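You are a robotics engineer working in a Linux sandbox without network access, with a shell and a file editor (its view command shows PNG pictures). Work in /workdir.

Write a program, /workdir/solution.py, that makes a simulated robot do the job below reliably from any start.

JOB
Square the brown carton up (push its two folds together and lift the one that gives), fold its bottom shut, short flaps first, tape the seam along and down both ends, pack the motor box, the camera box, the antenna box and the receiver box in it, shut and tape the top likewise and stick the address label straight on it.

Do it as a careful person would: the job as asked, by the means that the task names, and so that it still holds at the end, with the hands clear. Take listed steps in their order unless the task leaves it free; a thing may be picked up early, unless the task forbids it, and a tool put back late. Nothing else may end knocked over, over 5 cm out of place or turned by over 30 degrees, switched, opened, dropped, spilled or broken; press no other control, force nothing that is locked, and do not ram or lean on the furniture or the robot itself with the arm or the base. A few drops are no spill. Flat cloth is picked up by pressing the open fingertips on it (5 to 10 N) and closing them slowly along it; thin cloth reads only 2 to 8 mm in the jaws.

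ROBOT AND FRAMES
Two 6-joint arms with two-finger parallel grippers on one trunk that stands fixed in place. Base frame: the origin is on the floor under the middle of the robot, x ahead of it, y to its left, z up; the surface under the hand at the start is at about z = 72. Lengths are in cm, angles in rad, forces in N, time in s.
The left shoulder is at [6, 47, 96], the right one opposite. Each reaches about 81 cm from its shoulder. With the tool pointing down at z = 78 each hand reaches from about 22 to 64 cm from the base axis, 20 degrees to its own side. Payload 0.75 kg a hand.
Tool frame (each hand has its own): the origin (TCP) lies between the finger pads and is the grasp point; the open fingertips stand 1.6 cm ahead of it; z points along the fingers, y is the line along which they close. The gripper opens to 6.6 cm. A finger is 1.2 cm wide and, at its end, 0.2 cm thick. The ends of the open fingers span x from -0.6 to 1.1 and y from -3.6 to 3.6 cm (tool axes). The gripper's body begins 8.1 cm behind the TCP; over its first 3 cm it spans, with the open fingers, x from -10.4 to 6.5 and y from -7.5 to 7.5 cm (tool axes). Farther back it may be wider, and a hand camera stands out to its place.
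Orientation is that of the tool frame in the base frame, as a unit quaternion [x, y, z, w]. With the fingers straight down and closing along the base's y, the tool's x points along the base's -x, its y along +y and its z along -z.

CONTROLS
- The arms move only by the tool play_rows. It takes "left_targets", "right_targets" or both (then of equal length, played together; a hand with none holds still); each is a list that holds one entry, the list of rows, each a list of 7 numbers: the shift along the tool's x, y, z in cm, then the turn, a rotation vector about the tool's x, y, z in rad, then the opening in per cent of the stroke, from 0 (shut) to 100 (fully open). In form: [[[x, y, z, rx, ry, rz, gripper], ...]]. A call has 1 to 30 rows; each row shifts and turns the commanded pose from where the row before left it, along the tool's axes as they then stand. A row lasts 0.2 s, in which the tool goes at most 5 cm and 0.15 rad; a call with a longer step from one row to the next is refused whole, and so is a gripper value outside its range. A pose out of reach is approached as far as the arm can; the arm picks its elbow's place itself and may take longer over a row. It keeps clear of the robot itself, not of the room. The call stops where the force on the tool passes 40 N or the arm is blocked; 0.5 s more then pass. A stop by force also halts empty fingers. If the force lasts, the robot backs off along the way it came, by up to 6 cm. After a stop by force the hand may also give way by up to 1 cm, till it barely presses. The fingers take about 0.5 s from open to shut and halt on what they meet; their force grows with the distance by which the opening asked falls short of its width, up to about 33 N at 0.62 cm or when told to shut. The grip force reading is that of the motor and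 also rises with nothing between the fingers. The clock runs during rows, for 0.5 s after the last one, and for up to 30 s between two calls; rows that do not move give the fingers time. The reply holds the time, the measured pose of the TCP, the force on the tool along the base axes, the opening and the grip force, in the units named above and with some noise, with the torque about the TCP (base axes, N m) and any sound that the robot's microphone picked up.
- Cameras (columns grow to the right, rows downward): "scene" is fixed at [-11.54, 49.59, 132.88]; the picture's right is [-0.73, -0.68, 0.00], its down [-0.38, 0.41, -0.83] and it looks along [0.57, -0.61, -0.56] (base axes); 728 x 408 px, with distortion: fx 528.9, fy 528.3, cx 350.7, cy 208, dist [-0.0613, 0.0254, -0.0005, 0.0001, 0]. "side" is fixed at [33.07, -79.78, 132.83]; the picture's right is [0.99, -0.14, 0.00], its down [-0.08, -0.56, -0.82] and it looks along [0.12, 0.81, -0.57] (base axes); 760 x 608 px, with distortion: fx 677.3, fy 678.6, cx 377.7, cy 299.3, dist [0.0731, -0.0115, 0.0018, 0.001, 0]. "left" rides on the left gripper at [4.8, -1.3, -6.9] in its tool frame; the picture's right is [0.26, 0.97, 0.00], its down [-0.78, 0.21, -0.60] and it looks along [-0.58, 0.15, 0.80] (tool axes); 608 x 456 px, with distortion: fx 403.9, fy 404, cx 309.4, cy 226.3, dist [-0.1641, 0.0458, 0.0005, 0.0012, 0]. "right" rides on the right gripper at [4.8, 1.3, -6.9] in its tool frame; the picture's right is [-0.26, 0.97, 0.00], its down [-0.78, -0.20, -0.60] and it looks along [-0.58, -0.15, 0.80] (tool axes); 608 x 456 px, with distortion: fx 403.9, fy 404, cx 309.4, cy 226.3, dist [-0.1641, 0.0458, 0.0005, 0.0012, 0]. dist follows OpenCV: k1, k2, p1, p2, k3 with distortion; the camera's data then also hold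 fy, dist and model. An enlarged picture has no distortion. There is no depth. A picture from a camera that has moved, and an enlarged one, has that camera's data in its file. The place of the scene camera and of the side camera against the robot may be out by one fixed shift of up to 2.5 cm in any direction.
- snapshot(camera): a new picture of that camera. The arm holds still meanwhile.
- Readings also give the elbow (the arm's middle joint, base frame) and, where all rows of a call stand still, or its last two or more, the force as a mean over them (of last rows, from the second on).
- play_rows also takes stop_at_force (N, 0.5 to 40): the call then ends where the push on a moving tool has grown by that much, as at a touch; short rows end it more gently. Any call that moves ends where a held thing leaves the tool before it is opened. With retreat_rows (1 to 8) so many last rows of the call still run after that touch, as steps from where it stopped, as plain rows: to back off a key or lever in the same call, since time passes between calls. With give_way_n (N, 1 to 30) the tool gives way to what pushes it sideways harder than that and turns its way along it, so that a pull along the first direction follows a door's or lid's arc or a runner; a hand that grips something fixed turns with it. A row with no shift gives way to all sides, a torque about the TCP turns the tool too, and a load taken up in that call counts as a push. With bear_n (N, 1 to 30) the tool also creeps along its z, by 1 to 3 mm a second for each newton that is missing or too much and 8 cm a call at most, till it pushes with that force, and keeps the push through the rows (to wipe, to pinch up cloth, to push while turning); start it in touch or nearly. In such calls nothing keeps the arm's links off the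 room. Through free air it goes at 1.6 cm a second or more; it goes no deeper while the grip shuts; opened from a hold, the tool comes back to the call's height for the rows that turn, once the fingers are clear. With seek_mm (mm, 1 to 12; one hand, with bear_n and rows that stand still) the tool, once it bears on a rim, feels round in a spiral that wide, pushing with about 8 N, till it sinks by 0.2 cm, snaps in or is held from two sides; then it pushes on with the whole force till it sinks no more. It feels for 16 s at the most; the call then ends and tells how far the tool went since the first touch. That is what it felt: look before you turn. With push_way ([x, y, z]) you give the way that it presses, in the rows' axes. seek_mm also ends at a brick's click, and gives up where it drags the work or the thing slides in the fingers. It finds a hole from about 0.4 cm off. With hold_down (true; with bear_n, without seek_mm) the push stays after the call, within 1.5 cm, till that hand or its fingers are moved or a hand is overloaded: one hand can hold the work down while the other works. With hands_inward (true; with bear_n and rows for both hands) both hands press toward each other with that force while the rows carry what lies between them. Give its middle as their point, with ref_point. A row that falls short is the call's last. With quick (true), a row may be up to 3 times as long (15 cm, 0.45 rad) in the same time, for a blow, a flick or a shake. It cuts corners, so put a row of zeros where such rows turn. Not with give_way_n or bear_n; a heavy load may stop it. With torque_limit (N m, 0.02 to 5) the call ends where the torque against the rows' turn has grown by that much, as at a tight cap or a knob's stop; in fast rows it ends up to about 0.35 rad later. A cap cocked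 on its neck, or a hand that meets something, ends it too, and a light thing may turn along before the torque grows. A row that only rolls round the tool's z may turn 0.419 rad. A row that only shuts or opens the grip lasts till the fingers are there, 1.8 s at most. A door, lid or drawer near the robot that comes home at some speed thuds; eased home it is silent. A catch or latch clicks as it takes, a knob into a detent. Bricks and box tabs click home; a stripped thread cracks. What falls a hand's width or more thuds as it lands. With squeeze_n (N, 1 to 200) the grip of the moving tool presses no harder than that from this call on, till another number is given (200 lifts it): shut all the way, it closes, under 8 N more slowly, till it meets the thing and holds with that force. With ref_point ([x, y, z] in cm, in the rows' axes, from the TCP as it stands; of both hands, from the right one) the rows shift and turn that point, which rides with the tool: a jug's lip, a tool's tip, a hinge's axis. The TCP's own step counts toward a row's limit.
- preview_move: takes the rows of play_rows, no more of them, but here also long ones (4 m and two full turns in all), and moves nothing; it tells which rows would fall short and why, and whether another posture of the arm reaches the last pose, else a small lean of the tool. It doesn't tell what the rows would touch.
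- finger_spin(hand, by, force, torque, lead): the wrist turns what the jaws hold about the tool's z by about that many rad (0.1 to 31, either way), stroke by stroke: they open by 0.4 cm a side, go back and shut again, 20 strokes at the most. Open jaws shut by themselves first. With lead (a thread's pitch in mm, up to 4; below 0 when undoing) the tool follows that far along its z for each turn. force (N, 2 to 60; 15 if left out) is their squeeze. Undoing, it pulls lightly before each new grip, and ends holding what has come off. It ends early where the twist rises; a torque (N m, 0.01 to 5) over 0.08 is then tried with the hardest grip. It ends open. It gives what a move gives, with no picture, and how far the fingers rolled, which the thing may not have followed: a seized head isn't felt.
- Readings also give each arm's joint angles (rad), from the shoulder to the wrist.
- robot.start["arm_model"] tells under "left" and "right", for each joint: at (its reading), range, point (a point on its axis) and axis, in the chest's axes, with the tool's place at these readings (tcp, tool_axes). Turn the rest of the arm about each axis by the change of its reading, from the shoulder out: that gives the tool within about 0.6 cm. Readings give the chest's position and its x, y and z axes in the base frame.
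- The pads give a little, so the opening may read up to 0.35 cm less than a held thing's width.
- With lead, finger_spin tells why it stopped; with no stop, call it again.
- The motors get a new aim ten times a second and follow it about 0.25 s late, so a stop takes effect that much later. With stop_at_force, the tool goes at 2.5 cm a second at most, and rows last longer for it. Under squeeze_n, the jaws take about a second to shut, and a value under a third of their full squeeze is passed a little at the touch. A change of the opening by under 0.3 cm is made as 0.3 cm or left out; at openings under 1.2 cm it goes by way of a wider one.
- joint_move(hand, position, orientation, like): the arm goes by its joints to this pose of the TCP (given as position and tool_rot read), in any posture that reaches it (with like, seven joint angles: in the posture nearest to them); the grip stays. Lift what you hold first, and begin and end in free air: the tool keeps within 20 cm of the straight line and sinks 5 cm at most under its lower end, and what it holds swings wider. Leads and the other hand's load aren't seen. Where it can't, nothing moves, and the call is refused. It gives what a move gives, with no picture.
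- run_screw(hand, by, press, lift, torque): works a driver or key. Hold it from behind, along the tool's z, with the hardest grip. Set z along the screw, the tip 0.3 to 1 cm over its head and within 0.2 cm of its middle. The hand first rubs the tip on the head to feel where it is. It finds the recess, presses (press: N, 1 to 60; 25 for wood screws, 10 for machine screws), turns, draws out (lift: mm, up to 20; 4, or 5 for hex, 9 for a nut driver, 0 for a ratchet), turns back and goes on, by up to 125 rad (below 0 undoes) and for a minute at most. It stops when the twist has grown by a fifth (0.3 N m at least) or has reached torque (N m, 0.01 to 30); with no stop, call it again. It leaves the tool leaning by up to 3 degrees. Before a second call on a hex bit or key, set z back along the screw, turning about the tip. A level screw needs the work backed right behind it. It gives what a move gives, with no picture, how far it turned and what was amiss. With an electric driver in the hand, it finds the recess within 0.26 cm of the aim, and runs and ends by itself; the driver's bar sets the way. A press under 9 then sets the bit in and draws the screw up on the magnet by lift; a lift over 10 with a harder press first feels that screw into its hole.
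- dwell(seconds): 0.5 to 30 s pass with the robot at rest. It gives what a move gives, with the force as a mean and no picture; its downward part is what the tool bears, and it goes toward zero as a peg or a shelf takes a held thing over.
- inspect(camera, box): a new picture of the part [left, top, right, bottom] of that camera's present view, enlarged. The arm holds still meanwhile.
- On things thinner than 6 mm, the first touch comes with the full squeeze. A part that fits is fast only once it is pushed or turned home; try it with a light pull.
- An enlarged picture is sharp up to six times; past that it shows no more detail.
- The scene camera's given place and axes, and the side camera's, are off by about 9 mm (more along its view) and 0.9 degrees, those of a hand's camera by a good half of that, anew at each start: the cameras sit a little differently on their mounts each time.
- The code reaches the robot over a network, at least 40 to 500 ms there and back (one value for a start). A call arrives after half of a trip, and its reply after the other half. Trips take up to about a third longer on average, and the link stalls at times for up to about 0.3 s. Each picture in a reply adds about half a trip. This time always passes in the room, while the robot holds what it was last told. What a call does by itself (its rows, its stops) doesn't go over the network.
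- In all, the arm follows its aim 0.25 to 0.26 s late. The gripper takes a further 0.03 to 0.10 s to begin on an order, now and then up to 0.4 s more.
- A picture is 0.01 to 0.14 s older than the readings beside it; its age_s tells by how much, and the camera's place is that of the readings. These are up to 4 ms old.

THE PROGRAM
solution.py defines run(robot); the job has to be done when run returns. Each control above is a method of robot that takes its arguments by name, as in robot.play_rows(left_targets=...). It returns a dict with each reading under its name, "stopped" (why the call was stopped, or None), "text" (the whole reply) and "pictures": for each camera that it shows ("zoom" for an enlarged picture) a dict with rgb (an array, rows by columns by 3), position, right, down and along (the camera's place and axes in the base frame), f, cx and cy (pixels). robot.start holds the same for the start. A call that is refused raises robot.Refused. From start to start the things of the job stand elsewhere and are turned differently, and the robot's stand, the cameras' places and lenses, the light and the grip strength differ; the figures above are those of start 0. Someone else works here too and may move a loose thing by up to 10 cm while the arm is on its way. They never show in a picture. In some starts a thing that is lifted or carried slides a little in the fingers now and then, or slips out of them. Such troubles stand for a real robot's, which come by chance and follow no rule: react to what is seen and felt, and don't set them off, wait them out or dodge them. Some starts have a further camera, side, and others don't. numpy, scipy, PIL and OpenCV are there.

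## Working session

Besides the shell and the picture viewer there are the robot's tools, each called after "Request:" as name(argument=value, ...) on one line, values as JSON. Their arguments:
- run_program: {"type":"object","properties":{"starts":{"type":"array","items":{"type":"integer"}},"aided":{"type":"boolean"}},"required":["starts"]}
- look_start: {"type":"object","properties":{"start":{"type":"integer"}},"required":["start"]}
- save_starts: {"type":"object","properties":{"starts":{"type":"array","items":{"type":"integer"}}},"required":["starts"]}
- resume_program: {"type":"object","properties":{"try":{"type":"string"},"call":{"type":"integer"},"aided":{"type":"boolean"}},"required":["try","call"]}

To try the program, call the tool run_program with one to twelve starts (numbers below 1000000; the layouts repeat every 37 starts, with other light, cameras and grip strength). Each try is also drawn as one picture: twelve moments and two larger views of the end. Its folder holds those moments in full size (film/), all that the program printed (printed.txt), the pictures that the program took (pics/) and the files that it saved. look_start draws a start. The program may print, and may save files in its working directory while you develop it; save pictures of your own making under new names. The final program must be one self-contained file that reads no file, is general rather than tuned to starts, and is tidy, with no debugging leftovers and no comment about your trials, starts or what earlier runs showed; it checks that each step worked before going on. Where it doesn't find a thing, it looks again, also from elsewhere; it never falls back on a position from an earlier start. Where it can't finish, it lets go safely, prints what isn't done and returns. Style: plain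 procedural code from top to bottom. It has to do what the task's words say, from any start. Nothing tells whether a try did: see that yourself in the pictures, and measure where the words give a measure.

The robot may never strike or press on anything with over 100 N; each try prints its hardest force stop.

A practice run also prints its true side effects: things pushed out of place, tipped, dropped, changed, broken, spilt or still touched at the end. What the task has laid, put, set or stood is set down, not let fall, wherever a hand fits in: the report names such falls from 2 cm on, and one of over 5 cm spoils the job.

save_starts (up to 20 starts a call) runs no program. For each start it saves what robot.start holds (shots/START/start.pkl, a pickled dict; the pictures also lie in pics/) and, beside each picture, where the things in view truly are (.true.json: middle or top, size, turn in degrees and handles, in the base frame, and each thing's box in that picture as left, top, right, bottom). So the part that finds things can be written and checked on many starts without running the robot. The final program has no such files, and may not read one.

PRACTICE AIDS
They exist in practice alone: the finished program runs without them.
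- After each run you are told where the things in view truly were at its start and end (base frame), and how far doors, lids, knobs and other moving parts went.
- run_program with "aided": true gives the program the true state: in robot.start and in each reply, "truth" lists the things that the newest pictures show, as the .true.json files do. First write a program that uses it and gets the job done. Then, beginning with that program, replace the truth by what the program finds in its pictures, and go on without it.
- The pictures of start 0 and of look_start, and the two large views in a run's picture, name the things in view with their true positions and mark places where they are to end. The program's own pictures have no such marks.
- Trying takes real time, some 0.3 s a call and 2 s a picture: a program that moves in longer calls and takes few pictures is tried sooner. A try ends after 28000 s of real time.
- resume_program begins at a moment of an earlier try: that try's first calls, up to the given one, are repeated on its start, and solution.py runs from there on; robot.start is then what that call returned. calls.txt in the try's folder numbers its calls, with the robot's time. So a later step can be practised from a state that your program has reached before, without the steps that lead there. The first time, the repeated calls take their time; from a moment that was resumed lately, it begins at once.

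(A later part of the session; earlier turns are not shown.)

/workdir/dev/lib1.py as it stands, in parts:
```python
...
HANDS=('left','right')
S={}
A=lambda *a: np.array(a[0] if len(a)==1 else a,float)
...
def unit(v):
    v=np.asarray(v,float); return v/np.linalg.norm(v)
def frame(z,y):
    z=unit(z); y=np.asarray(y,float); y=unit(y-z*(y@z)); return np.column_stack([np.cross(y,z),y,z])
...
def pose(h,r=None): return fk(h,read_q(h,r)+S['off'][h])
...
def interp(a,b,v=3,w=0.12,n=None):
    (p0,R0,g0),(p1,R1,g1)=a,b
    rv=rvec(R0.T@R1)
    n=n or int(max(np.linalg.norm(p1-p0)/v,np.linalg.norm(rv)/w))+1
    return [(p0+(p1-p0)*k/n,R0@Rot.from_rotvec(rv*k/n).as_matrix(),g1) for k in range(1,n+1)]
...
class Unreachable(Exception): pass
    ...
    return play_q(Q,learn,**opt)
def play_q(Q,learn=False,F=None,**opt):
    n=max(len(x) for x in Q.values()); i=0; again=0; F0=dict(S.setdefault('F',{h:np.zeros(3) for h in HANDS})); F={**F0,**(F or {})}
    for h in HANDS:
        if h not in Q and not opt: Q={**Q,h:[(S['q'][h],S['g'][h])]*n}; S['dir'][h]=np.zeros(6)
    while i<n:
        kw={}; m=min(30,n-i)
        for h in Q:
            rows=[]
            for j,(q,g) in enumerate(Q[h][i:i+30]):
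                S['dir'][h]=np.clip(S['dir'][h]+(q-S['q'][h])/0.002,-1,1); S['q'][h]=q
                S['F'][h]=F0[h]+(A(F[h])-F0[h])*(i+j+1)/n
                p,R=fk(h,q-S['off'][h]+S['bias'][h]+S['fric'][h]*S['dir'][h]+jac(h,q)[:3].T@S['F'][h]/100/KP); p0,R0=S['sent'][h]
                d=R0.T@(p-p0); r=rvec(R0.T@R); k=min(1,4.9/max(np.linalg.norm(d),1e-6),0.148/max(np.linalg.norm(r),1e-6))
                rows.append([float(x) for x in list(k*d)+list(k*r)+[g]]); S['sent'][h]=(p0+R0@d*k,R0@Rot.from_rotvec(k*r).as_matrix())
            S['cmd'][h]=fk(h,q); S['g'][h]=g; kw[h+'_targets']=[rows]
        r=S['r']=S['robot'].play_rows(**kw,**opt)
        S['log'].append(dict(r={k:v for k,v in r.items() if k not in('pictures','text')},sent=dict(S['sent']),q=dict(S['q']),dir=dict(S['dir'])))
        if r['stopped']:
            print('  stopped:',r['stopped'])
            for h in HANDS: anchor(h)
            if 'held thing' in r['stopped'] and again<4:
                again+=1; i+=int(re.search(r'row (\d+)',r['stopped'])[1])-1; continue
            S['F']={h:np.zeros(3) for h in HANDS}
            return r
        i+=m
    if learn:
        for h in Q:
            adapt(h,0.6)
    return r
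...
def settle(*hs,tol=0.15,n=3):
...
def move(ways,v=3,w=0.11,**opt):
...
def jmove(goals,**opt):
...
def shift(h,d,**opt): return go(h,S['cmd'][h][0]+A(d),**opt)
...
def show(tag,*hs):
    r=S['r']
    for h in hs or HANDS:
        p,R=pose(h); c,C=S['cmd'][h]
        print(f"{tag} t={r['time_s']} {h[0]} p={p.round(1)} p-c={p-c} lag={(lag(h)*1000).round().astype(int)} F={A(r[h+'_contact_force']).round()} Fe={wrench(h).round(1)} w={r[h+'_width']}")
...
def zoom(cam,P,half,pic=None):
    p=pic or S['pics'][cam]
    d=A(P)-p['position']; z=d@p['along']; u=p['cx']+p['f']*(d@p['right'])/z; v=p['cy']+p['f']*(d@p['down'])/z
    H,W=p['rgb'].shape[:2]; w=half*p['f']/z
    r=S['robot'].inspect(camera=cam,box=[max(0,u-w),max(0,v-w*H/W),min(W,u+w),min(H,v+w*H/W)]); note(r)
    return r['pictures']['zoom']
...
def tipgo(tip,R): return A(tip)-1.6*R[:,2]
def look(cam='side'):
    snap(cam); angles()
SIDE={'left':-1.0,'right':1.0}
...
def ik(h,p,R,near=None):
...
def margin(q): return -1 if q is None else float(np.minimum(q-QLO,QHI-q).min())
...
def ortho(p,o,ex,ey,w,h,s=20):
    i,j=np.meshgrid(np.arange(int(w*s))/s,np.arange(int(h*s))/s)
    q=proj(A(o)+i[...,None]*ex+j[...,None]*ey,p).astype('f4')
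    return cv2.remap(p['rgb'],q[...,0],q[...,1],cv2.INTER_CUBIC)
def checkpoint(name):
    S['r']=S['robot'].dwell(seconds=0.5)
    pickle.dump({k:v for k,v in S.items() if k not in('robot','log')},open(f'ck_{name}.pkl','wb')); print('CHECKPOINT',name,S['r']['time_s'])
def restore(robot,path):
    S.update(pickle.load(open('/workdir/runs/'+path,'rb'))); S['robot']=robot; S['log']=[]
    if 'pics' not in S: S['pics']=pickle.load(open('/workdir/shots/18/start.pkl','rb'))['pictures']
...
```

Request:
resume_program(try="022_start18", call=56, aided=true)

```text
start 18: the program ran to its end; ended at 109 s after 20 calls; force stops 0; side effects: none; picture: runs/028_start18/film.png
truly, at the start (base frame, cm): brown carton middle [41.5, -1.5, 72.2], turned -90.0 degrees; motor box middle [36.5, 33.3, 74.0], turned 87.0 degrees; brown carton inside top [37.0, -1.5, 79.8], turned -90.0 degrees; camera box middle [29.5, 20.0, 73.8], turned -96.0 degrees; antenna box middle [44.6, 27.9, 73.4], turned 112.0 degrees; receiver box middle [38.5, 18.8, 73.2], turned -4.0 degrees; address label middle [51.8, 27.0, 79.5], turned -90.0 degrees; brown carton left bottom flap middle [33.0, 2.0, 72.8], turned to 0.0 degrees (shut 90.0, open 0.0); label feeder middle [55.6, 27.0, 75.7], turned -90.0 degrees; brown carton front bottom flap middle [32.6, -1.5, 72.2], turned to 0.0 degrees (shut 90.0, open 0.0); brown carton left wall middle [41.5, 2.0, 72.8], turned to 2.0 degrees (shut 90.0, open 0.0); brown carton back bottom flap middle [32.6, -16.5, 73.1], turned to 0.0 degrees (shut 90.0, open 0.0); brown carton back wall middle [41.5, -16.5, 73.1], turned to 178.0 degrees (shut 90.0, open 0.0); brown carton left top flap middle [50.0, 2.0, 72.8], turned to 0.0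 degrees (shut 90.0, open 0.0); brown carton front top flap middle [50.4, -1.5, 72.2], turned to 0.0 degrees (shut 90.0, open 0.0); brown carton back top flap middle [50.4, -16.5, 73.1], turned to 0.0 degrees (shut 90.0, open 0.0)
truly, at the end (base frame, cm): brown carton middle [30.0, -3.9, 84.6], turned -90.0 degrees; motor box middle [36.5, 33.3, 74.0], turned 87.0 degrees; brown carton inside top [37.7, -4.0, 89.1], turned -90.0 degrees; camera box middle [29.5, 20.0, 73.8], turned -96.0 degrees; antenna box middle [44.6, 27.9, 73.4], turned 112.0 degrees; receiver box middle [38.5, 18.8, 73.2], turned -4.0 degrees; address label middle [51.8, 27.0, 79.5], turned -90.0 degrees; brown carton left bottom flap middle [37.8, 7.3, 93.1], turned to 0.0 degrees (shut 90.0, open 0.0); brown carton right bottom flap middle [37.7, -15.1, 93.1], turned to -0.0 degrees (shut 90.0, open 0.0); brown carton left wall middle [37.8, 7.3, 84.6], turned to 90.3 degrees (shut 90.0, open 0.0); brown carton right wall middle [37.7, -15.1, 84.6], turned to 90.3 degrees (shut 90.0, open 0.0); brown carton back bottom flap middle [45.4, -3.9, 93.5], turned to 0.0 degrees (shut 90.0, open 0.0); brown carton front bottom flap middle [30.1, -3.9, 93.5], turned to 0.4 degrees (shut 90.0, open 0.0); brown carton back wall middle [45.4, -3.9, 84.6], turned to 89.7 degrees (shut 90.0, open 0.0); brown carton left top flap middle [37.8, 7.3, 76.2], turned to 0.0 degrees (shut 90.0, open 0.0); brown carton right top flap middle [37.7, -15.1, 76.2], turned to -0.1 degrees (shut 90.0, open 0.0)
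truly, parts that move: brown carton left bottom flap turns from 90 (shut) to 0 (open) degrees: 0 at the start, 0 to 0 on the way, 0 at the end; brown carton front bottom flap turns from 90 (shut) to 0 (open) degrees: 0 at the start, 0 to 0.4 on the way, 0.4 at the end; brown carton left wall turns from 90 (shut) to 0 (open) degrees: 2 at the start, 2 to 90.3 on the way, 90.3 at the end; brown carton back bottom flap turns from 90 (shut) to 0 (open) degrees: 0 at the start, 0 to 0 on the way, 0 at the end; brown carton back wall turns from 90 (shut) to 0 (open) degrees: 178 at the start, 89.7 to 178 on the way, 89.7 at the end; brown carton left top flap turns from 90 (shut) to 0 (open) degrees: 0 at the start, 0 to 0 on the way, 0 at the end; brown carton front top flap turns from 90 (shut) to 0 (open) degrees: 0 at the start, 0 to 0 on the way, 0 at the end; brown carton back top flap turns from 90 (shut) to 0 (open) degrees: 0 at the start, 0 to 1.3 on the way, 1.3 at the end
clamp t=91.2 l p=[43.2  8.2 80.9] p-c=[-0.05 -0.3  -0.01] lag=[-7  0  1 -8  7 -4] F=[-7. 10.  8.] Fe=[ 2.2 -3.5 -2.5] w=0.0
clamp t=91.2 r p=[ 40.  -17.6  80.9] p-c=[ 0.03  0.32 -0.04] lag=[-9 -4  6 -9  1 -4] F=[-6. -7.  6.] Fe=[ 1.7  3.2 -1.2] w=6.6
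   carton [41.7, -4.5, 72.2] -97.0 0 Bb=0 Bt=0 BW=91.5 Fb=0.4 Ft=0.2 Lb=0 Lt=0 LW=88.5 Rb=-0 Rt=-0.1 RW=88.5
lift t=93.8 l p=[43.   8.2 88.4] p-c=[-0.22 -0.3  -0.58] lag=[ -8 -11   3   0   7  -1] F=[ 12.  -1. -10.] Fe=[ 2.3 -3.8 -3.7] w=0.0
lift t=93.8 r p=[ 40.  -17.7  89. ] p-c=[-0.01  0.29  0.12] lag=[-6 -2  7 -1 -2  1] F=[  8.  -1. -10.] Fe=[-0.1  1.2  0.6] w=6.6
   carton [41.6, -4.8, 80.0] -97.0 2 Bb=0 Bt=0 BW=91.8 Fb=0.4 Ft=0.2 Lb=0 Lt=0 LW=88.2 Rb=-0 Rt=-0.1 RW=88.2
turn t=97.2 l p=[41.2  8.6 88.6] p-c=[-0.03 -0.39  0.08] lag=[ -9  -1   4 -12   4  -4] F=[2. 2. 4.] Fe=[ 2.  -3.9 -1.1] w=0.0
turn t=97.2 r p=[ 39.3 -17.5  88.5] p-c=[-0.3   0.21 -0.04] lag=[-6 -2  0  4 -4 -1] F=[-10.  -5.   4.] Fe=[-1.1  0.3  1. ] w=6.6
   carton [36.2, -3.5, 80.2] -96.0 27 Bb=0 Bt=0 BW=91.8 Fb=0.4 Ft=0.2 Lb=0 Lt=0 LW=88.2 Rb=-0 Rt=-0.1 RW=88.2
turn t=100.7 l p=[38.7  9.1 87.7] p-c=[-0.06 -0.28 -0.18] lag=[-7 -6  7 -2  3 -2] F=[  9.   0. -11.] Fe=[ 1.  -2.5 -1.8] w=0.0
turn t=100.7 r p=[ 38.6 -17.1  87.9] p-c=[-0.15  0.29  0.03] lag=[-8 -2  5  1 -2 -3] F=[ 2. -3.  2.] Fe=[-0.4  1.3  0.8] w=6.6
   carton [30.0, -3.5, 84.5] -93.0 71 Bb=0 Bt=0 BW=90.8 Fb=0.4 Ft=0.2 Lb=0 Lt=0 LW=89.2 Rb=-0 Rt=-0.1 RW=89.2
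down t=103.0 l p=[38.9  9.1 85.2] p-c=[ 0.13 -0.27  0.55] lag=[-5  6  6 -7 -4 -6] F=[-7.  7.  9.] Fe=[ 0.1 -1.1  2.5] w=0.0
down t=103.0 r p=[ 38.6 -17.   85. ] p-c=[-0.19  0.38  0.36] lag=[-11   5   1  -5  -6  -2] F=[-6. -5.  8.] Fe=[-0.3  2.   3. ] w=6.54
   carton [30.0, -3.9, 84.6] -90.0 90 Bb=0 Bt=0.8 BW=89.7 Fb=0.4 Ft=0.2 Lb=0 Lt=0 LW=90.3 Rb=-0 Rt=-0.1 RW=90.3
   carton [30.0, -3.9, 84.6] -90.0 90 Bb=0 Bt=0.8 BW=89.7 Fb=0.4 Ft=0.2 Lb=0 Lt=0 LW=90.3 Rb=-0 Rt=-0.1 RW=90.3
CHECKPOINT stood 109.2
```

```bash
cd /workdir; grep dwell runs/028_start18/calls.txt | tail -2; cat >> dev/lib1.py <<'EOF'
def standing():
    T=S['T']; a=A(T['brown carton left wall']['centre']); b=A(T['brown carton right wall']['centre']); u=b-a; u[2]=0; u=unit(u)
    return (a+b)/2,u,np.cross(Z,u)
def both(lst,**k): return move({h:[x[h] for x in lst] for h in HANDS},**k)
EOF
cat > dev/e19.py <<'EOF'
def main(robot):
    restore(robot,'028_start18/ck_stood.pkl')
    M,u,v=standing()
    def at(th,r,gap=0,t=None):
        out={}; x=np.radians(th); a=np.radians(20+0.42*th if t is None else t)
        for h in HANDS:
            s=SIDE[h]; f=Z*np.cos(x)-s*u*np.sin(x); n=s*u*np.cos(x)+Z*np.sin(x)
            R=frame(-s*u*np.cos(a)-Z*np.sin(a),-s*v)
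            out[h]=(tipgo(M+s*11.2*u+5.25*Z+r*f+(0.2+gap)*n,R),R,0)
        return out
    rr=lambda th: np.interp(th,[0,90,135],[4.5,4.5,3])
    jmove(at(0,4.5,3),learn=True); both([at(0,4.5,1)],learn=True); settle(*HANDS); show('pre')
    last=0
    for th,back in ((20,0),(45,0),(70,0),(92,20),(115,40),(135,40)):
        both([at(x,rr(x)) for x in np.linspace(last,th,6)[1:]],v=1,w=0.1); show('at%d'%th); look()
        both([at(x,rr(x),0.5) for x in np.linspace(th,back,6)[1:]],v=1.5); look(); last=back
    both([at(40,4.5,4),at(20,8,8)]); look()
    checkpoint('shorts')
EOF
dev/b dev/lib1.py dev/e19.py; python3 dev/mock.py 18 028_start18/ck_stood.pkl 2>&1| grep -i -E "mock|error|unreach"
```

```text
56 79.1 s dwell
76 109.2 s dwell
00:53:38
MOCK OK 18 calls 143.0 s
```

Request:
resume_program(try="028_start18", call=76, aided=true)

```text
start 18: the program ran to its end; ended at 154 s after 31 calls; force stops 0; side effects: none; picture: runs/029_start18/film.png
truly, at the start (base frame, cm): brown carton middle [41.5, -1.5, 72.2], turned -90.0 degrees; motor box middle [36.5, 33.3, 74.0], turned 87.0 degrees; brown carton inside top [37.0, -1.5, 79.8], turned -90.0 degrees; camera box middle [29.5, 20.0, 73.8], turned -96.0 degrees; antenna box middle [44.6, 27.9, 73.4], turned 112.0 degrees; receiver box middle [38.5, 18.8, 73.2], turned -4.0 degrees; address label middle [51.8, 27.0, 79.5], turned -90.0 degrees; brown carton left bottom flap middle [33.0, 2.0, 72.8], turned to 0.0 degrees (shut 90.0, open 0.0); label feeder middle [55.6, 27.0, 75.7], turned -90.0 degrees; brown carton front bottom flap middle [32.6, -1.5, 72.2], turned to 0.0 degrees (shut 90.0, open 0.0); brown carton left wall middle [41.5, 2.0, 72.8], turned to 2.0 degrees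 (shut 90.0, open 0.0); brown carton back bottom flap middle [32.6, -16.5, 73.1], turned to 0.0 degrees (shut 90.0, open 0.0); brown carton back wall middle [41.5, -16.5, 73.1], turned to 178.0 degrees (shut 90.0, open 0.0); brown carton left top flap middle [50.0, 2.0, 72.8], turned to 0.0 degrees (shut 90.0, open 0.0); brown carton front top flap middle [50.4, -1.5, 72.2], turned to 0.0 degrees (shut 90.0, open 0.0); brown carton back top flap middle [50.4, -16.5, 73.1], turned to 0.0 degrees (shut 90.0, open 0.0)
truly, at the end (base frame, cm): brown carton middle [29.7, -4.0, 84.6], turned -88.0 degrees; motor box middle [36.5, 33.3, 74.0], turned 87.0 degrees; brown carton inside top [37.4, -3.7, 89.1], turned -88.0 degrees; camera box middle [29.5, 20.0, 73.8], turned -96.0 degrees; antenna box middle [44.6, 27.9, 73.4], turned 112.0 degrees; receiver box middle [38.5, 18.8, 73.2], turned -4.0 degrees; address label middle [51.8, 27.0, 79.5], turned -90.0 degrees; brown carton right bottom flap middle [37.8, -12.0, 91.3], turned to 59.0 degrees (shut 90.0, open 0.0); brown carton left bottom flap middle [37.0, 3.7, 91.0], turned to 63.6 degrees (shut 90.0, open 0.0); brown carton left wall middle [37.0, 7.1, 84.6], turned to 87.4 degrees (shut 90.0, open 0.0); brown carton right wall middle [37.8, -15.2, 84.6], turned to 87.4 degrees (shut 90.0, open 0.0); brown carton front bottom flap middle [29.7, -4.0, 93.5], turned to -0.2 degrees (shut 90.0, open 0.0); brown carton back bottom flap middle [45.0, -4.1, 93.5], turned to 0.4 degrees (shut 90.0, open 0.0); brown carton back wall middle [45.1, -4.1, 84.6], turned to 92.6 degrees (shut 90.0, open 0.0); brown carton left top flap middle [37.0, 7.1, 76.2], turned to 0.0 degrees (shut 90.0, open 0.0); brown carton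 right top flap middle [37.7, -15.2, 76.2], turned to -0.1 degrees (shut 90.0, open 0.0)
truly, parts that move: brown carton left bottom flap turns from 90 (shut) to 0 (open) degrees: 0 at the start, 0 to 119.3 on the way, 63.6 at the end; brown carton front bottom flap turns from 90 (shut) to 0 (open) degrees: 0 at the start, -0.2 to 0.4 on the way, -0.2 at the end; brown carton left wall turns from 90 (shut) to 0 (open) degrees: 2 at the start, 2 to 90.3 on the way, 87.4 at the end; brown carton back bottom flap turns from 90 (shut) to 0 (open) degrees: 0 at the start, 0 to 0.5 on the way, 0.4 at the end; brown carton back wall turns from 90 (shut) to 0 (open) degrees: 178 at the start, 89.7 to 178 on the way, 92.6 at the end; brown carton left top flap turns from 90 (shut) to 0 (open) degrees: 0 at the start, 0 to 0 on the way, 0 at the end; brown carton front top flap turns from 90 (shut) to 0 (open) degrees: 0 at the start, 0 to 0 on the way, 0 at the end; brown carton back top flap turns from 90 (shut) to 0 (open) degrees: 0 at the start, 0 to 1.3 on the way, 1.3 at the end
.] Fe=[0.6 4.7 4. ] w=0.0
at45 t=123.0 r p=[ 38.8 -14.2  94.4] p-c=[ 1.04 -0.88  0.21] lag=[27  6 -2 -5  8  2] F=[ -9. -11.   2.] Fe=[ 3.5 -1.9  1.5] w=0.0
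   carton [30.0, -3.9, 84.6] -90.0 90 Bb=0 Bt=0.8 BW=89.9 Fb=0.4 Ft=0.2 Lb=33.1 Lt=0 LW=90.1 Rb=31.9 Rt=-0.1 RW=90.1
   carton [29.4, -4.0, 84.6] -89.0 90 Bb=0 Bt=0.8 BW=90.8 Fb=0.4 Ft=0.2 Lb=13.9 Lt=0 LW=89.2 Rb=13.2 Rt=-0.1 RW=89.2
at70 t=128.7 l p=[38.4  4.5 93.1] p-c=[0.65 0.3  0.35] lag=[15  2  6 -8 -4 -2] F=[-6.  8.  5.] Fe=[-0.3  3.4  5.8] w=0.0
at70 t=128.7 r p=[ 38.4 -12.3  93.4] p-c=[ 0.73 -0.34  0.63] lag=[13 12  2 -3 10 -2] F=[-8. -9.  5.] Fe=[2.8 0.3 0.9] w=0.0
   carton [29.6, -4.0, 84.6] -89.0 90 Bb=0 Bt=0.8 BW=90.8 Fb=0.4 Ft=0.2 Lb=61.6 Lt=0 LW=89.2 Rb=58.7 Rt=-0.1 RW=89.2
   carton [29.2, -4.0, 84.6] -89.0 90 Bb=0 Bt=0.8 BW=92.2 Fb=0.4 Ft=0.2 Lb=29.9 Lt=0 LW=87.8 Rb=27.9 Rt=-0.1 RW=87.8
at92 t=134.8 l p=[38.   3.5 91.8] p-c=[ 0.17 -0.16  0.51] lag=[  3   5   3 -15   3   8] F=[-8.  7.  4.] Fe=[ 0.9 -0.6  5.1] w=0.0
at92 t=134.8 r p=[ 38.1 -11.3  91.9] p-c=[0.34 0.22 0.64] lag=[ 2  6  8 -7  4 -1] F=[-9. -6.  3.] Fe=[1.1 0.8 2.3] w=0.0
   carton [29.4, -3.9, 84.6] -89.0 90 Bb=0 Bt=0.8 BW=92.3 Fb=0.4 Ft=0.2 Lb=85.2 Lt=0 LW=87.7 Rb=82.6 Rt=-0.1 RW=87.7
   carton [29.3, -3.9, 84.6] -88.0 90 Bb=0 Bt=0.8 BW=92.6 Fb=0.4 Ft=0.2 Lb=43.4 Lt=0 LW=87.4 Rb=41.8 Rt=-0.1 RW=87.4
at115 t=141.1 l p=[37.4  3.7 90.5] p-c=[-0.43 -0.74  0.55] lag=[-11   4   7 -15   3   7] F=[-6.  6.  3.] Fe=[-0.1 -2.3  2.2] w=0.0
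at115 t=141.1 r p=[ 37.6 -11.4  90.8] p-c=[-0.07  0.9   0.79] lag=[-14  11   5 -10  19  -6] F=[-6. -3.  3.] Fe=[ 4.5  7.7 -5.6] w=0.0
   carton [29.1, -3.9, 84.6] -88.0 90 Bb=0 Bt=0.8 BW=92.6 Fb=0.1 Ft=0.2 Lb=106 Lt=0 LW=87.4 Rb=100.6 Rt=-0.1 RW=87.4
   carton [29.5, -3.9, 84.6] -88.0 90 Bb=0 Bt=0.8 BW=92.7 Fb=0.1 Ft=0.2 Lb=55.4 Lt=0 LW=87.3 Rb=51.9 Rt=-0.1 RW=87.3
at135 t=146.8 l p=[37.1  4.3 90.1] p-c=[-0.69 -1.07  0.64] lag=[-19   7   6 -15  10   1] F=[-6.  3.  5.] Fe=[ 1.2 -5.2 -0.6] w=0.0
at135 t=146.8 r p=[ 37.5 -11.9  90.3] p-c=[-0.23  1.28  0.88] lag=[-21   9  13  -8  16   5] F=[-7. -2.  4.] Fe=[ 2.7  6.9 -6.4] w=0.0
   carton [29.2, -3.9, 84.6] -88.0 90 Bb=0.5 Bt=0.8 BW=92.7 Fb=-0.2 Ft=0.2 Lb=119.3 Lt=0 LW=87.3 Rb=110.1 Rt=-0.1 RW=87.3
   carton [29.7, -4.0, 84.6] -88.0 90 Bb=0.4 Bt=0.8 BW=92.6 Fb=-0.2 Ft=0.2 Lb=63.6 Lt=0 LW=87.4 Rb=59 Rt=-0.1 RW=87.4
   carton [29.7, -4.0, 84.6] -88.0 90 Bb=0.4 Bt=0.8 BW=92.6 Fb=-0.2 Ft=0.2 Lb=63.6 Lt=0 LW=87.4 Rb=59 Rt=-0.1 RW=87.4
CHECKPOINT shorts 154.4
```

```bash
cd /workdir; grep dwell runs/029_start18/calls.txt | tail -1; python3 -c "
import pickle
s=pickle.load(open('shots/18/start.pkl','rb'))
for c in ('side','scene'): p=s['pictures'][c]; print(p['position'],p['along'],p['f'],p['rgb'].shape)
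"; ls runs/029_start18/pics | tail -3; cat dev/mont.py
```

```text
107 154.4 s dwell
[ -6.4   44.69 151.6 ] [ 0.4548 -0.4797 -0.7503] 810.7 (608, 760, 3)
[ -90.17 -122.29  200.67] [ 0.605   0.592  -0.5324] 528.9 (408, 728, 3)
132_side.png
134_side.json
134_side.png
#!/usr/bin/env python3
import sys,cv2,numpy as np,os
# mont.py out ncols width files...
out,n,w=sys.argv[1],int(sys.argv[2]),int(sys.argv[3])
ims=[]
for f in sys.argv[4:]:
    im=cv2.imread(f)
    if im is None: continue
    h=int(im.shape[0]*w/im.shape[1]); im=cv2.resize(im,(w,h),interpolation=cv2.INTER_AREA if w<im.shape[1] else cv2.INTER_CUBIC)
    cv2.putText(im,os.path.basename(f)[:-4],(4,14),0,0.45,(0,255,255),1); ims.append(im)
rows=[]
for i in range(0,len(ims),n):
    r=ims[i:i+n]; H=max(a.shape[0] for a in r)
    r=[np.pad(a,((0,H-a.shape[0]),(0,0),(0,0))) for a in r]
    while len(r)<n: r.append(np.zeros_like(r[0]))
    rows.append(np.hstack(r))
cv2.imwrite(out,np.vstack(rows),[cv2.IMWRITE_JPEG_QUALITY,90])
```

View /workdir/runs/029_start18/film.png

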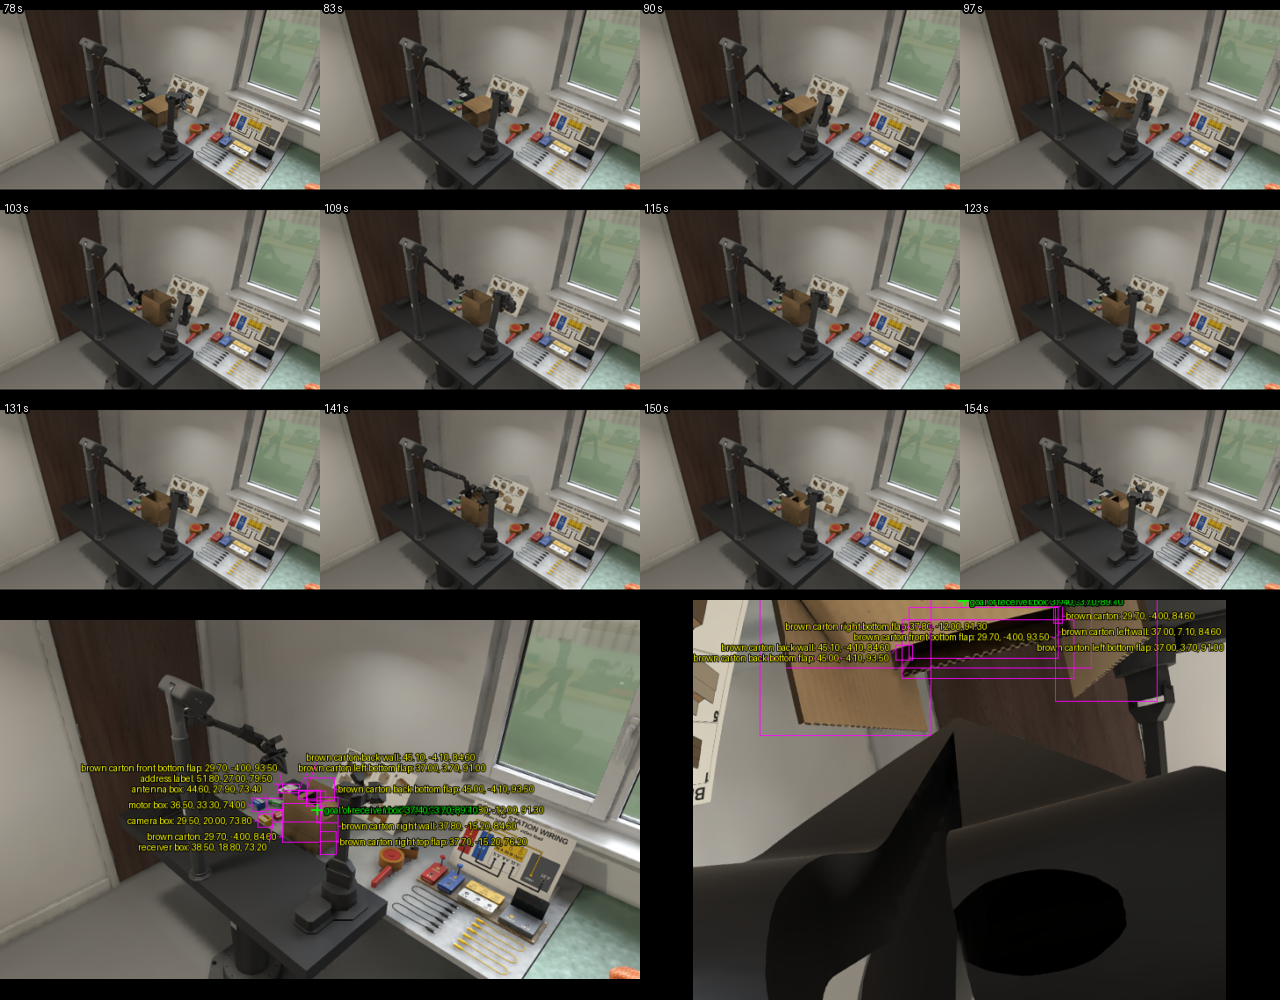

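```bash
cd /workdir; cat > dev/e20.py <<'EOF'
def main(robot):
    restore(robot,'029_start18/ck_shorts.pkl')
    C=S['pics']['side']['position']; P=A(32,8,112); ray=unit(P-C); zt=unit(np.cross(ray,Z)); zt=zt*np.sign(-zt[1]); up=np.cross(zt,ray); up*=np.sign(up[2]); zt=unit(-up+0.6*zt)
    ims=[]
    for y,g in ((ray*1,100),(np.cross(zt,ray),100),(np.cross(zt,ray),0)):
        R=max((frame(zt,s*y) for s in (1,-1)),key=lambda R:margin(ik('left',P,R)))
        jmove({'left':(P,R,g)},learn=True); settle('left'); p,R=pose('left'); pic=zoom('side',p-9*R[:,2],19)
        k=0 if abs(R[:,0]@ray)<0.5 else 1
        im=ortho(pic,p-14*R[:,k]+3*R[:,2],R[:,k],-R[:,2],28,28,20); im=(255*(im/255.)**0.55).astype('u1')
        for i in range(0,29,2):
            cv2.line(im,(i*20,0),(i*20,8),(255,255,0)); cv2.putText(im,str(i-14),(i*20-6,20),0,0.35,(255,255,0))
            cv2.line(im,(0,i*20+20),(8,i*20+20),(255,255,0)); cv2.putText(im,str(2-i),(10,i*20+24),0,0.35,(255,255,0))
            for j in range(1,28,2): cv2.circle(im,(i*20,j*20),1,(0,255,0),-1)
        ims.append(im[...,::-1])
    cv2.imwrite('grip.png',np.hstack(ims))
    M,u,v=standing()
    def at(th,r=5,gap=0,up=0):
        out={}; x=np.radians(th); a=np.radians(45)
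        for h in HANDS:
            s=SIDE[h]; f=Z*np.cos(x)-s*v*np.sin(x); n=s*v*np.cos(x)+Z*np.sin(x)
            R=frame(-s*u*np.cos(a)-Z*np.sin(a),s*v)
            out[h]=(tipgo(M+s*7.65*v+5.55*Z+r*f+(0.25+gap)*n+up*Z,R),R,0)
        return out
    jmove(at(0,5.5,3,6),learn=True); both([at(0,5.5,1.5)],learn=True); settle(*HANDS); show('pre'); look()
    last=-10
    for th in (15,30,45,70,90):
        both([at(x,5.5) for x in np.linspace(last,th,4)[1:]],v=0.7,w=0.1); show('at%d'%th); look(); last=th
        if S['r']['stopped']: break
    checkpoint('longs')
EOF
dev/b dev/lib1.py dev/e20.py; python3 dev/mock.py 18 029_start18/ck_shorts.pkl 2>&1| grep -i -E "mock|error|unreach"
```

```text
00:57:06
  File "/workdir/dev/mock.py", line 34, in <module>
    R=Robot(); runpy.run_path('/workdir/solution.py')['run'](R); print('MOCK OK',R.n,'calls',R.r['time_s'],'s')
    if margin(tq[h])<0: raise Unreachable(f'{h} {p} {R[:,2]} {tq[h]}')
<run_path>.Unreachable: left [ 32.   8. 112.] [-0.73 -0.02 -0.69] None
```

Request:
resume_program(try="029_start18", call=107, aided=true)

```text
start 18: the program crashed; ended at 154 s after 0 calls; force stops 0; side effects: none; picture: runs/030_start18/film.png
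truly, at the start (base frame, cm): brown carton middle [41.5, -1.5, 72.2], turned -90.0 degrees; motor box middle [36.5, 33.3, 74.0], turned 87.0 degrees; brown carton inside top [37.0, -1.5, 79.8], turned -90.0 degrees; camera box middle [29.5, 20.0, 73.8], turned -96.0 degrees; antenna box middle [44.6, 27.9, 73.4], turned 112.0 degrees; receiver box middle [38.5, 18.8, 73.2], turned -4.0 degrees; address label middle [51.8, 27.0, 79.5], turned -90.0 degrees; brown carton left bottom flap middle [33.0, 2.0, 72.8], turned to 0.0 degrees (shut 90.0, open 0.0); label feeder middle [55.6, 27.0, 75.7], turned -90.0 degrees; brown carton front bottom flap middle [32.6, -1.5, 72.2], turned to 0.0 degrees (shut 90.0, open 0.0); brown carton left wall middle [41.5, 2.0, 72.8], turned to 2.0 degrees (shut 90.0, open 0.0); brown carton back bottom flap middle [32.6, -16.5, 73.1], turned to 0.0 degrees (shut 90.0, open 0.0); brown carton back wall middle [41.5, -16.5, 73.1], turned to 178.0 degrees (shut 90.0, open 0.0); brown carton left top flap middle [50.0, 2.0, 72.8], turned to 0.0 degrees (shut 90.0, open 0.0); brown carton front top flap middle [50.4, -1.5, 72.2], turned to 0.0 degrees (shut 90.0, open 0.0); brown carton back top flap middle [50.4, -16.5, 73.1], turned to 0.0 degrees (shut 90.0, open 0.0)
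truly, at the end (base frame, cm): brown carton middle [29.7, -4.0, 84.6], turned -88.0 degrees; motor box middle [36.5, 33.3, 74.0], turned 87.0 degrees; brown carton inside top [37.4, -3.7, 89.1], turned -88.0 degrees; camera box middle [29.5, 20.0, 73.8], turned -96.0 degrees; antenna box middle [44.6, 27.9, 73.4], turned 112.0 degrees; receiver box middle [38.5, 18.8, 73.2], turned -4.0 degrees; address label middle [51.8, 27.0, 79.5], turned -90.0 degrees; brown carton right bottom flap middle [37.8, -12.0, 91.3], turned to 59.0 degrees (shut 90.0, open 0.0); brown carton left bottom flap middle [37.0, 3.7, 91.0], turned to 63.6 degrees (shut 90.0, open 0.0); brown carton left wall middle [37.0, 7.1, 84.6], turned to 87.4 degrees (shut 90.0, open 0.0); brown carton right wall middle [37.8, -15.2, 84.6], turned to 87.4 degrees (shut 90.0, open 0.0); brown carton front bottom flap middle [29.7, -4.0, 93.5], turned to -0.2 degrees (shut 90.0, open 0.0); brown carton back bottom flap middle [45.0, -4.1, 93.5], turned to 0.4 degrees (shut 90.0, open 0.0); brown carton back wall middle [45.1, -4.1, 84.6], turned to 92.6 degrees (shut 90.0, open 0.0); brown carton left top flap middle [37.0, 7.1, 76.2], turned to 0.0 degrees (shut 90.0, open 0.0); brown carton right top flap middle [37.7, -15.2, 76.2], turned to -0.1 degrees (shut 90.0, open 0.0)
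truly, parts that move: brown carton left bottom flap turns from 90 (shut) to 0 (open) degrees: 0 at the start, 0 to 119.3 on the way, 63.6 at the end; brown carton front bottom flap turns from 90 (shut) to 0 (open) degrees: 0 at the start, -0.2 to 0.4 on the way, -0.2 at the end; brown carton left wall turns from 90 (shut) to 0 (open) degrees: 2 at the start, 2 to 90.3 on the way, 87.4 at the end; brown carton back bottom flap turns from 90 (shut) to 0 (open) degrees: 0 at the start, 0 to 0.5 on the way, 0.4 at the end; brown carton back wall turns from 90 (shut) to 0 (open) degrees: 178 at the start, 89.7 to 178 on the way, 92.6 at the end; brown carton left top flap turns from 90 (shut) to 0 (open) degrees: 0 at the start, 0 to 0 on the way, 0 at the end; brown carton front top flap turns from 90 (shut) to 0 (open) degrees: 0 at the start, 0 to 0 on the way, 0 at the end; brown carton back top flap turns from 90 (shut) to 0 (open) degrees: 0 at the start, 0 to 0 on the way, 0 at the end
Traceback (most recent call last):
  File "solution.py", line 205, in run
    try: main(robot)
         ~~~~^^^^^^^
  File "solution.py", line 231, in main
    jmove({'left':(P,R,g)},learn=True); settle('left'); p,R=pose('left'); pic=zoom('side',p-9*R[:,2],19)
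    ~~~~~^^^^^^^^^^^^^^^^^^^^^^^^^^^^^
  File "solution.py", line 110, in jmove
    if margin(tq[h])<0: raise Unreachable(f'{h} {p} {R[:,2]} {tq[h]}')
                        ^^^^^^^^^^^^^^^^^^^^^^^^^^^^^^^^^^^^^^^^^^^^^^
<run_path>.Unreachable: left [ 32.   8. 112.] [-0.73 -0.02 -0.69] None
```

```bash
cd /workdir; python3 - <<'EOF'
s=open('dev/e20.py').read()
s=s.replace("zt=zt*np.sign(-zt[1]); up=np.cross(zt,ray); up*=np.sign(up[2]); zt=unit(-up+0.6*zt)","zt=zt*np.sign(zt[1])\n    jmove({'left':(A(50,40,100),frame(A(1,0,-1),(0,1,0)),0)}); shift('right',10*Z)")
s=s.replace("P=A(32,8,112)","P=A(32,4,114)")
s=s.replace("ik('left',P,R)","ik('right',P,R)").replace("jmove({'left':(P,R,g)},learn=True); settle('left'); p,R=pose('left')","jmove({'right':(P,R,g)},learn=True); settle('right'); p,R=pose('right')")
s=s.replace("    M,u,v=standing()\n","    M,u,v=standing(); shift('right',A(0,-25,0))\n")
open('dev/e20.py','w').write(s)
EOF
dev/b dev/lib1.py dev/e20.py; python3 dev/mock.py 18 029_start18/ck_shorts.pkl 2>&1| grep -i -E "mock|error|unreach"
```

```text
00:58:03
MOCK OK 18 calls 193.8 s
```

Request:
resume_program(try="029_start18", call=107, aided=true)

```text
start 18: the program ran to its end; ended at 205 s after 29 calls; force stops 1, the hardest at 40 N; side effects: ct carton back bottom is still touched; ct carton front bottom is still touched; picture: runs/031_start18/film.png
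truly, at the start (base frame, cm): brown carton middle [41.5, -1.5, 72.2], turned -90.0 degrees; motor box middle [36.5, 33.3, 74.0], turned 87.0 degrees; brown carton inside top [37.0, -1.5, 79.8], turned -90.0 degrees; camera box middle [29.5, 20.0, 73.8], turned -96.0 degrees; antenna box middle [44.6, 27.9, 73.4], turned 112.0 degrees; receiver box middle [38.5, 18.8, 73.2], turned -4.0 degrees; address label middle [51.8, 27.0, 79.5], turned -90.0 degrees; brown carton left bottom flap middle [33.0, 2.0, 72.8], turned to 0.0 degrees (shut 90.0, open 0.0); label feeder middle [55.6, 27.0, 75.7], turned -90.0 degrees; brown carton front bottom flap middle [32.6, -1.5, 72.2], turned to 0.0 degrees (shut 90.0, open 0.0); brown carton left wall middle [41.5, 2.0, 72.8], turned to 2.0 degrees (shut 90.0, open 0.0); brown carton back bottom flap middle [32.6, -16.5, 73.1], turned to 0.0 degrees (shut 90.0, open 0.0); brown carton back wall middle [41.5, -16.5, 73.1], turned to 178.0 degrees (shut 90.0, open 0.0); brown carton left top flap middle [50.0, 2.0, 72.8], turned to 0.0 degrees (shut 90.0, open 0.0); brown carton front top flap middle [50.4, -1.5, 72.2], turned to 0.0 degrees (shut 90.0, open 0.0); brown carton back top flap middle [50.4, -16.5, 73.1], turned to 0.0 degrees (shut 90.0, open 0.0)
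truly, at the end (base frame, cm): brown carton middle [30.1, -5.4, 84.6], turned -101.0 degrees; motor box middle [36.5, 33.3, 74.0], turned 87.0 degrees; brown carton inside top [37.6, -6.9, 89.1], turned -101.0 degrees; camera box middle [29.5, 20.0, 73.8], turned -96.0 degrees; antenna box middle [44.6, 27.9, 73.4], turned 112.0 degrees; receiver box middle [38.5, 18.8, 73.2], turned -4.0 degrees; address label middle [51.8, 27.0, 79.5], turned -90.0 degrees; brown carton front bottom flap middle [30.4, -5.4, 93.5], turned to 4.3 degrees (shut 90.0, open 0.0); brown carton back bottom flap middle [44.8, -8.3, 93.5], turned to 5.2 degrees (shut 90.0, open 0.0); brown carton back wall middle [45.2, -8.4, 84.6], turned to 89.9 degrees (shut 90.0, open 0.0); brown carton right bottom flap middle [36.0, -14.6, 91.3], turned to 59.0 degrees (shut 90.0, open 0.0); brown carton left bottom flap middle [39.2, 0.7, 91.0], turned to 63.5 degrees (shut 90.0, open 0.0); brown carton right wall middle [35.4, -17.8, 84.6], turned to 90.1 degrees (shut 90.0, open 0.0); brown carton left wall middle [39.8, 4.1, 84.6], turned to 90.1 degrees (shut 90.0, open 0.0); brown carton front top flap middle [30.1, -5.4, 75.8], turned to 0.2 degrees (shut 90.0, open 0.0); brown carton back top flap middle [45.1, -8.4, 75.8], turned to 0.3 degrees (shut 90.0, open 0.0)
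truly, parts that move: brown carton left bottom flap turns from 90 (shut) to 0 (open) degrees: 0 at the start, 0 to 63.6 on the way, 63.5 at the end; brown carton front bottom flap turns from 90 (shut) to 0 (open) degrees: 0 at the start, -0.2 to 5 on the way, 4.3 at the end; brown carton left wall turns from 90 (shut) to 0 (open) degrees: 2 at the start, 2 to 90.1 on the way, 90.1 at the end; brown carton back bottom flap turns from 90 (shut) to 0 (open) degrees: 0 at the start, 0 to 5.6 on the way, 5.2 at the end; brown carton back wall turns from 90 (shut) to 0 (open) degrees: 178 at the start, 89.9 to 178 on the way, 89.9 at the end; brown carton left top flap turns from 90 (shut) to 0 (open) degrees: 0 at the start, 0 to 0 on the way, 0 at the end; brown carton front top flap turns from 90 (shut) to 0 (open) degrees: 0 at the start, -0.3 to 1.4 on the way, 0.2 at the end; brown carton back top flap turns from 90 (shut) to 0 (open) degrees: 0 at the start, -0.2 to 1.8 on the way, 0.3 at the end
pre t=194.8 l p=[27.9 -3.3 96.9] p-c=[-0.04 -0.08  0.1 ] lag=[ -1   1  -1 -10   3   1] F=[-0.  0.  1.] Fe=[ 0.9 -2.4  1.8] w=0.0
pre t=194.8 r p=[46.8 -5.  96.7] p-c=[-0.04 -0.11 -0.06] lag=[ 1  2 -5  0  0  0] F=[-4. -3. -2.] Fe=[-0.4 -0.6  0.4] w=0.0
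   carton [29.3, -4.0, 84.6] -89.0 90 Bb=2.1 Bt=0.5 BW=91.8 Fb=0.8 Ft=1 Lb=63.6 Lt=0 LW=88.2 Rb=59 Rt=-0.1 RW=88.2
at15 t=197.4 l p=[28.6 -4.  96.9] p-c=[-2.28 -0.89  0.26] lag=[-40   7  -4 -12  -7  -9] F=[-15.  13.   3.] Fe=[-5.7  0.9  1. ] w=0.0
at15 t=197.4 r p=[45.8 -6.6 96.8] p-c=[ 1.89 -1.64  0.11] lag=[41  2  1  6  8 10] F=[21.  8.  2.] Fe=[ 4.5 -2.2  2.1] w=0.0
   carton [29.2, -4.5, 84.6] -95.0 90 Bb=5.5 Bt=-0.2 BW=89.9 Fb=4.8 Ft=1.4 Lb=63.5 Lt=0 LW=90.1 Rb=59.1 Rt=-0.1 RW=90.1
at30 t=199.3 l p=[29.1 -4.5 96.9] p-c=[-3.19 -1.35  0.78] lag=[-57  15  -3 -13 -11 -20] F=[-20.  17.   9.] Fe=[-9.   3.1  2.1] w=0.0
at30 t=199.3 r p=[45.9 -7.6 96.8] p-c=[ 3.36 -2.57  0.68] lag=[69  7 10  9 16 14] F=[25.  5.  5.] Fe=[ 8.4 -2.9  3.1] w=0.0
   carton [29.5, -4.9, 84.6] -98.0 90 Bb=5.5 Bt=-0.1 BW=89.9 Fb=4.9 Ft=1 Lb=63.5 Lt=0 LW=90.1 Rb=59.2 Rt=-0.1 RW=90.1
at45 t=201.2 l p=[29.5 -4.8 97. ] p-c=[-3.96 -1.77  1.64] lag=[-69  29  -1 -20 -17 -22] F=[-23.  22.  13.] Fe=[-13.4   7.8   6.9] w=0.0
at45 t=201.2 r p=[46.1 -8.5 96.9] p-c=[ 4.69 -3.48  1.55] lag=[97 18 17  8 21 17] F=[28.  3. 10.] Fe=[10.3 -5.9  6.7] w=0.0
   carton [29.8, -5.2, 84.6] -100.0 90 Bb=5.6 Bt=-0.1 BW=89.9 Fb=5 Ft=0.9 Lb=63.5 Lt=0 LW=90.1 Rb=59.3 Rt=-0.1 RW=90.1
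  stopped: stopped in row 3 (left hand): the force on the tool passed its limit at 40 N (the readings are from after the stop); the commanded pose is now the measured one
at70 t=203.0 l p=[29.6 -5.  97. ] p-c=[0. 0. 0.] lag=[0 0 0 0 0 0] F=[-3.  4. -0.] Fe=[-0. -0.  0.] w=0.0
at70 t=203.0 r p=[46.3 -9.  97. ] p-c=[0. 0. 0.] lag=[0 0 0 0 0 0] F=[-9. -5. -2.] Fe=[ 0.  0. -0.] w=0.0
   carton [30.1, -5.4, 84.6] -101.0 90 Bb=5.4 Bt=0.3 BW=89.9 Fb=4.4 Ft=0.2 Lb=63.5 Lt=0 LW=90.1 Rb=59.4 Rt=-0.1 RW=90.1
CHECKPOINT longs 204.8
```

View /workdir/runs/031_start18/grip.png

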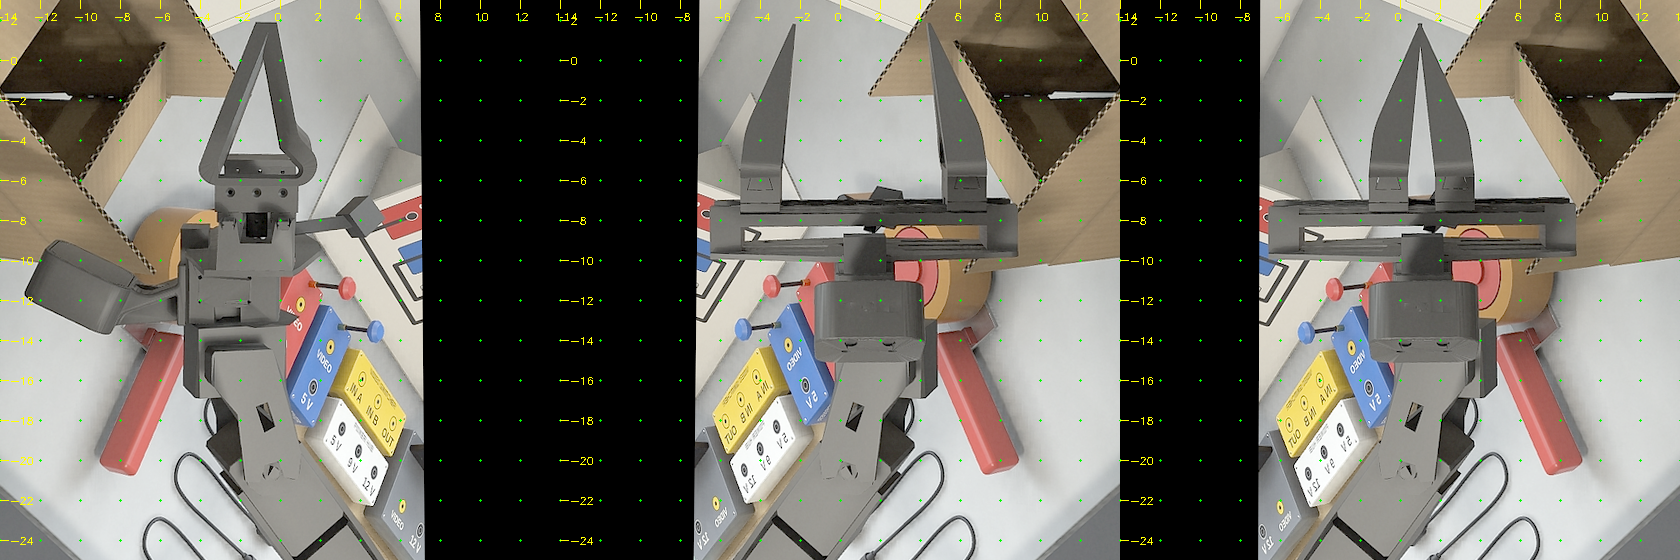

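```bash
cd /workdir; cat >> dev/lib1.py <<'EOF'
def follow(pts,Fs=None,**k):
    "pts: list of {h:(p,R,g)}; Fs: list of {h:F}; one row each"
    Q={h:[] for h in pts[0]}
    for h in Q:
        q=S['q'][h]
        for i,x in enumerate(pts):
            q=ik(h,x[h][0],x[h][1],q)
            if margin(q)<0: raise Unreachable(f'{h} {x[h][0]} {x[h][1][:,2]} {q}')
            Q[h].append((q,x[h][2]))
    return play_q(Q,Fs=Fs,**k)
EOF
python3 - <<'EOF'
s=open('/workdir/dev/lib1.py').read()
s=s.replace("def play_q(Q,learn=False,F=None,**opt):","def play_q(Q,learn=False,F=None,Fs=None,**opt):")
s=s.replace("S['F'][h]=F0[h]+(A(F[h])-F0[h])*(i+j+1)/n","S['F'][h]=A(Fs[i+j][h]) if Fs and h in Fs[i+j] else F0[h]+(A(F[h])-F0[h])*(i+j+1)/n")
open('/workdir/dev/lib1.py','w').write(s)
EOF
cat > dev/e21.py <<'EOF'
def main(robot):
    restore(robot,'028_start18/ck_stood.pkl')
    M,u,v=standing(); b=np.radians(25); R=frame(v*np.sin(b)-Z*np.cos(b),-u); r=4.8
    def at(th,gap=0,up=0):
        out={}; F={}; x=np.radians(th)
        inside=r*np.sin(x)-(0.3+gap)*np.cos(x); w=np.clip(inside+np.interp(th,[100,125],[1.6,0.3]),1.2,6.6) if th>90 else 6.6
        for h in HANDS:
            s=SIDE[h]; f=Z*np.cos(x)-s*u*np.sin(x); n=s*u*np.cos(x)+Z*np.sin(x)
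            tip=M+s*11.2*u+5.25*Z+r*f+(0.3+gap)*n+3.5*v+up*Z
            out[h]=(tipgo(tip+s*u*w/2,R),R,w/6.6*100)
            N=0.5*np.radians(0.425*max(th,0)+5.4)/r*100*(th>-5)*(gap==0)
            F[h]=-N*(n if th<90 else Z*np.sin(x))
        return out,F
    jmove(at(-20,2,2)[0],learn=True); both([at(-20,1)[0]],learn=True); settle(*HANDS); show('pre'); look()
    last=-20
    for th in (45,95,125,145,168):
        P,F=zip(*[at(x) for x in np.arange(last+5,th+1,5.)]); follow(P,F); show('at%d'%th); look(); last=th
        if S['r']['stopped']: break
    checkpoint('pinched')
    both([{h:(None,None,70) for h in HANDS}]*3,F={h:np.zeros(3) for h in HANDS}); look()
    both([at(100,1)[0],at(60,3)[0]],v=1.5); look()
    both([at(60,3,8)[0]]); look()
    checkpoint('shorts')
EOF
dev/b dev/lib1.py dev/e21.py; python3 dev/mock.py 18 028_start18/ck_stood.pkl 2>&1| grep -i -E "mock|error|unreach"
```

```text
01:00:00
MOCK OK 13 calls 133.0 s
```

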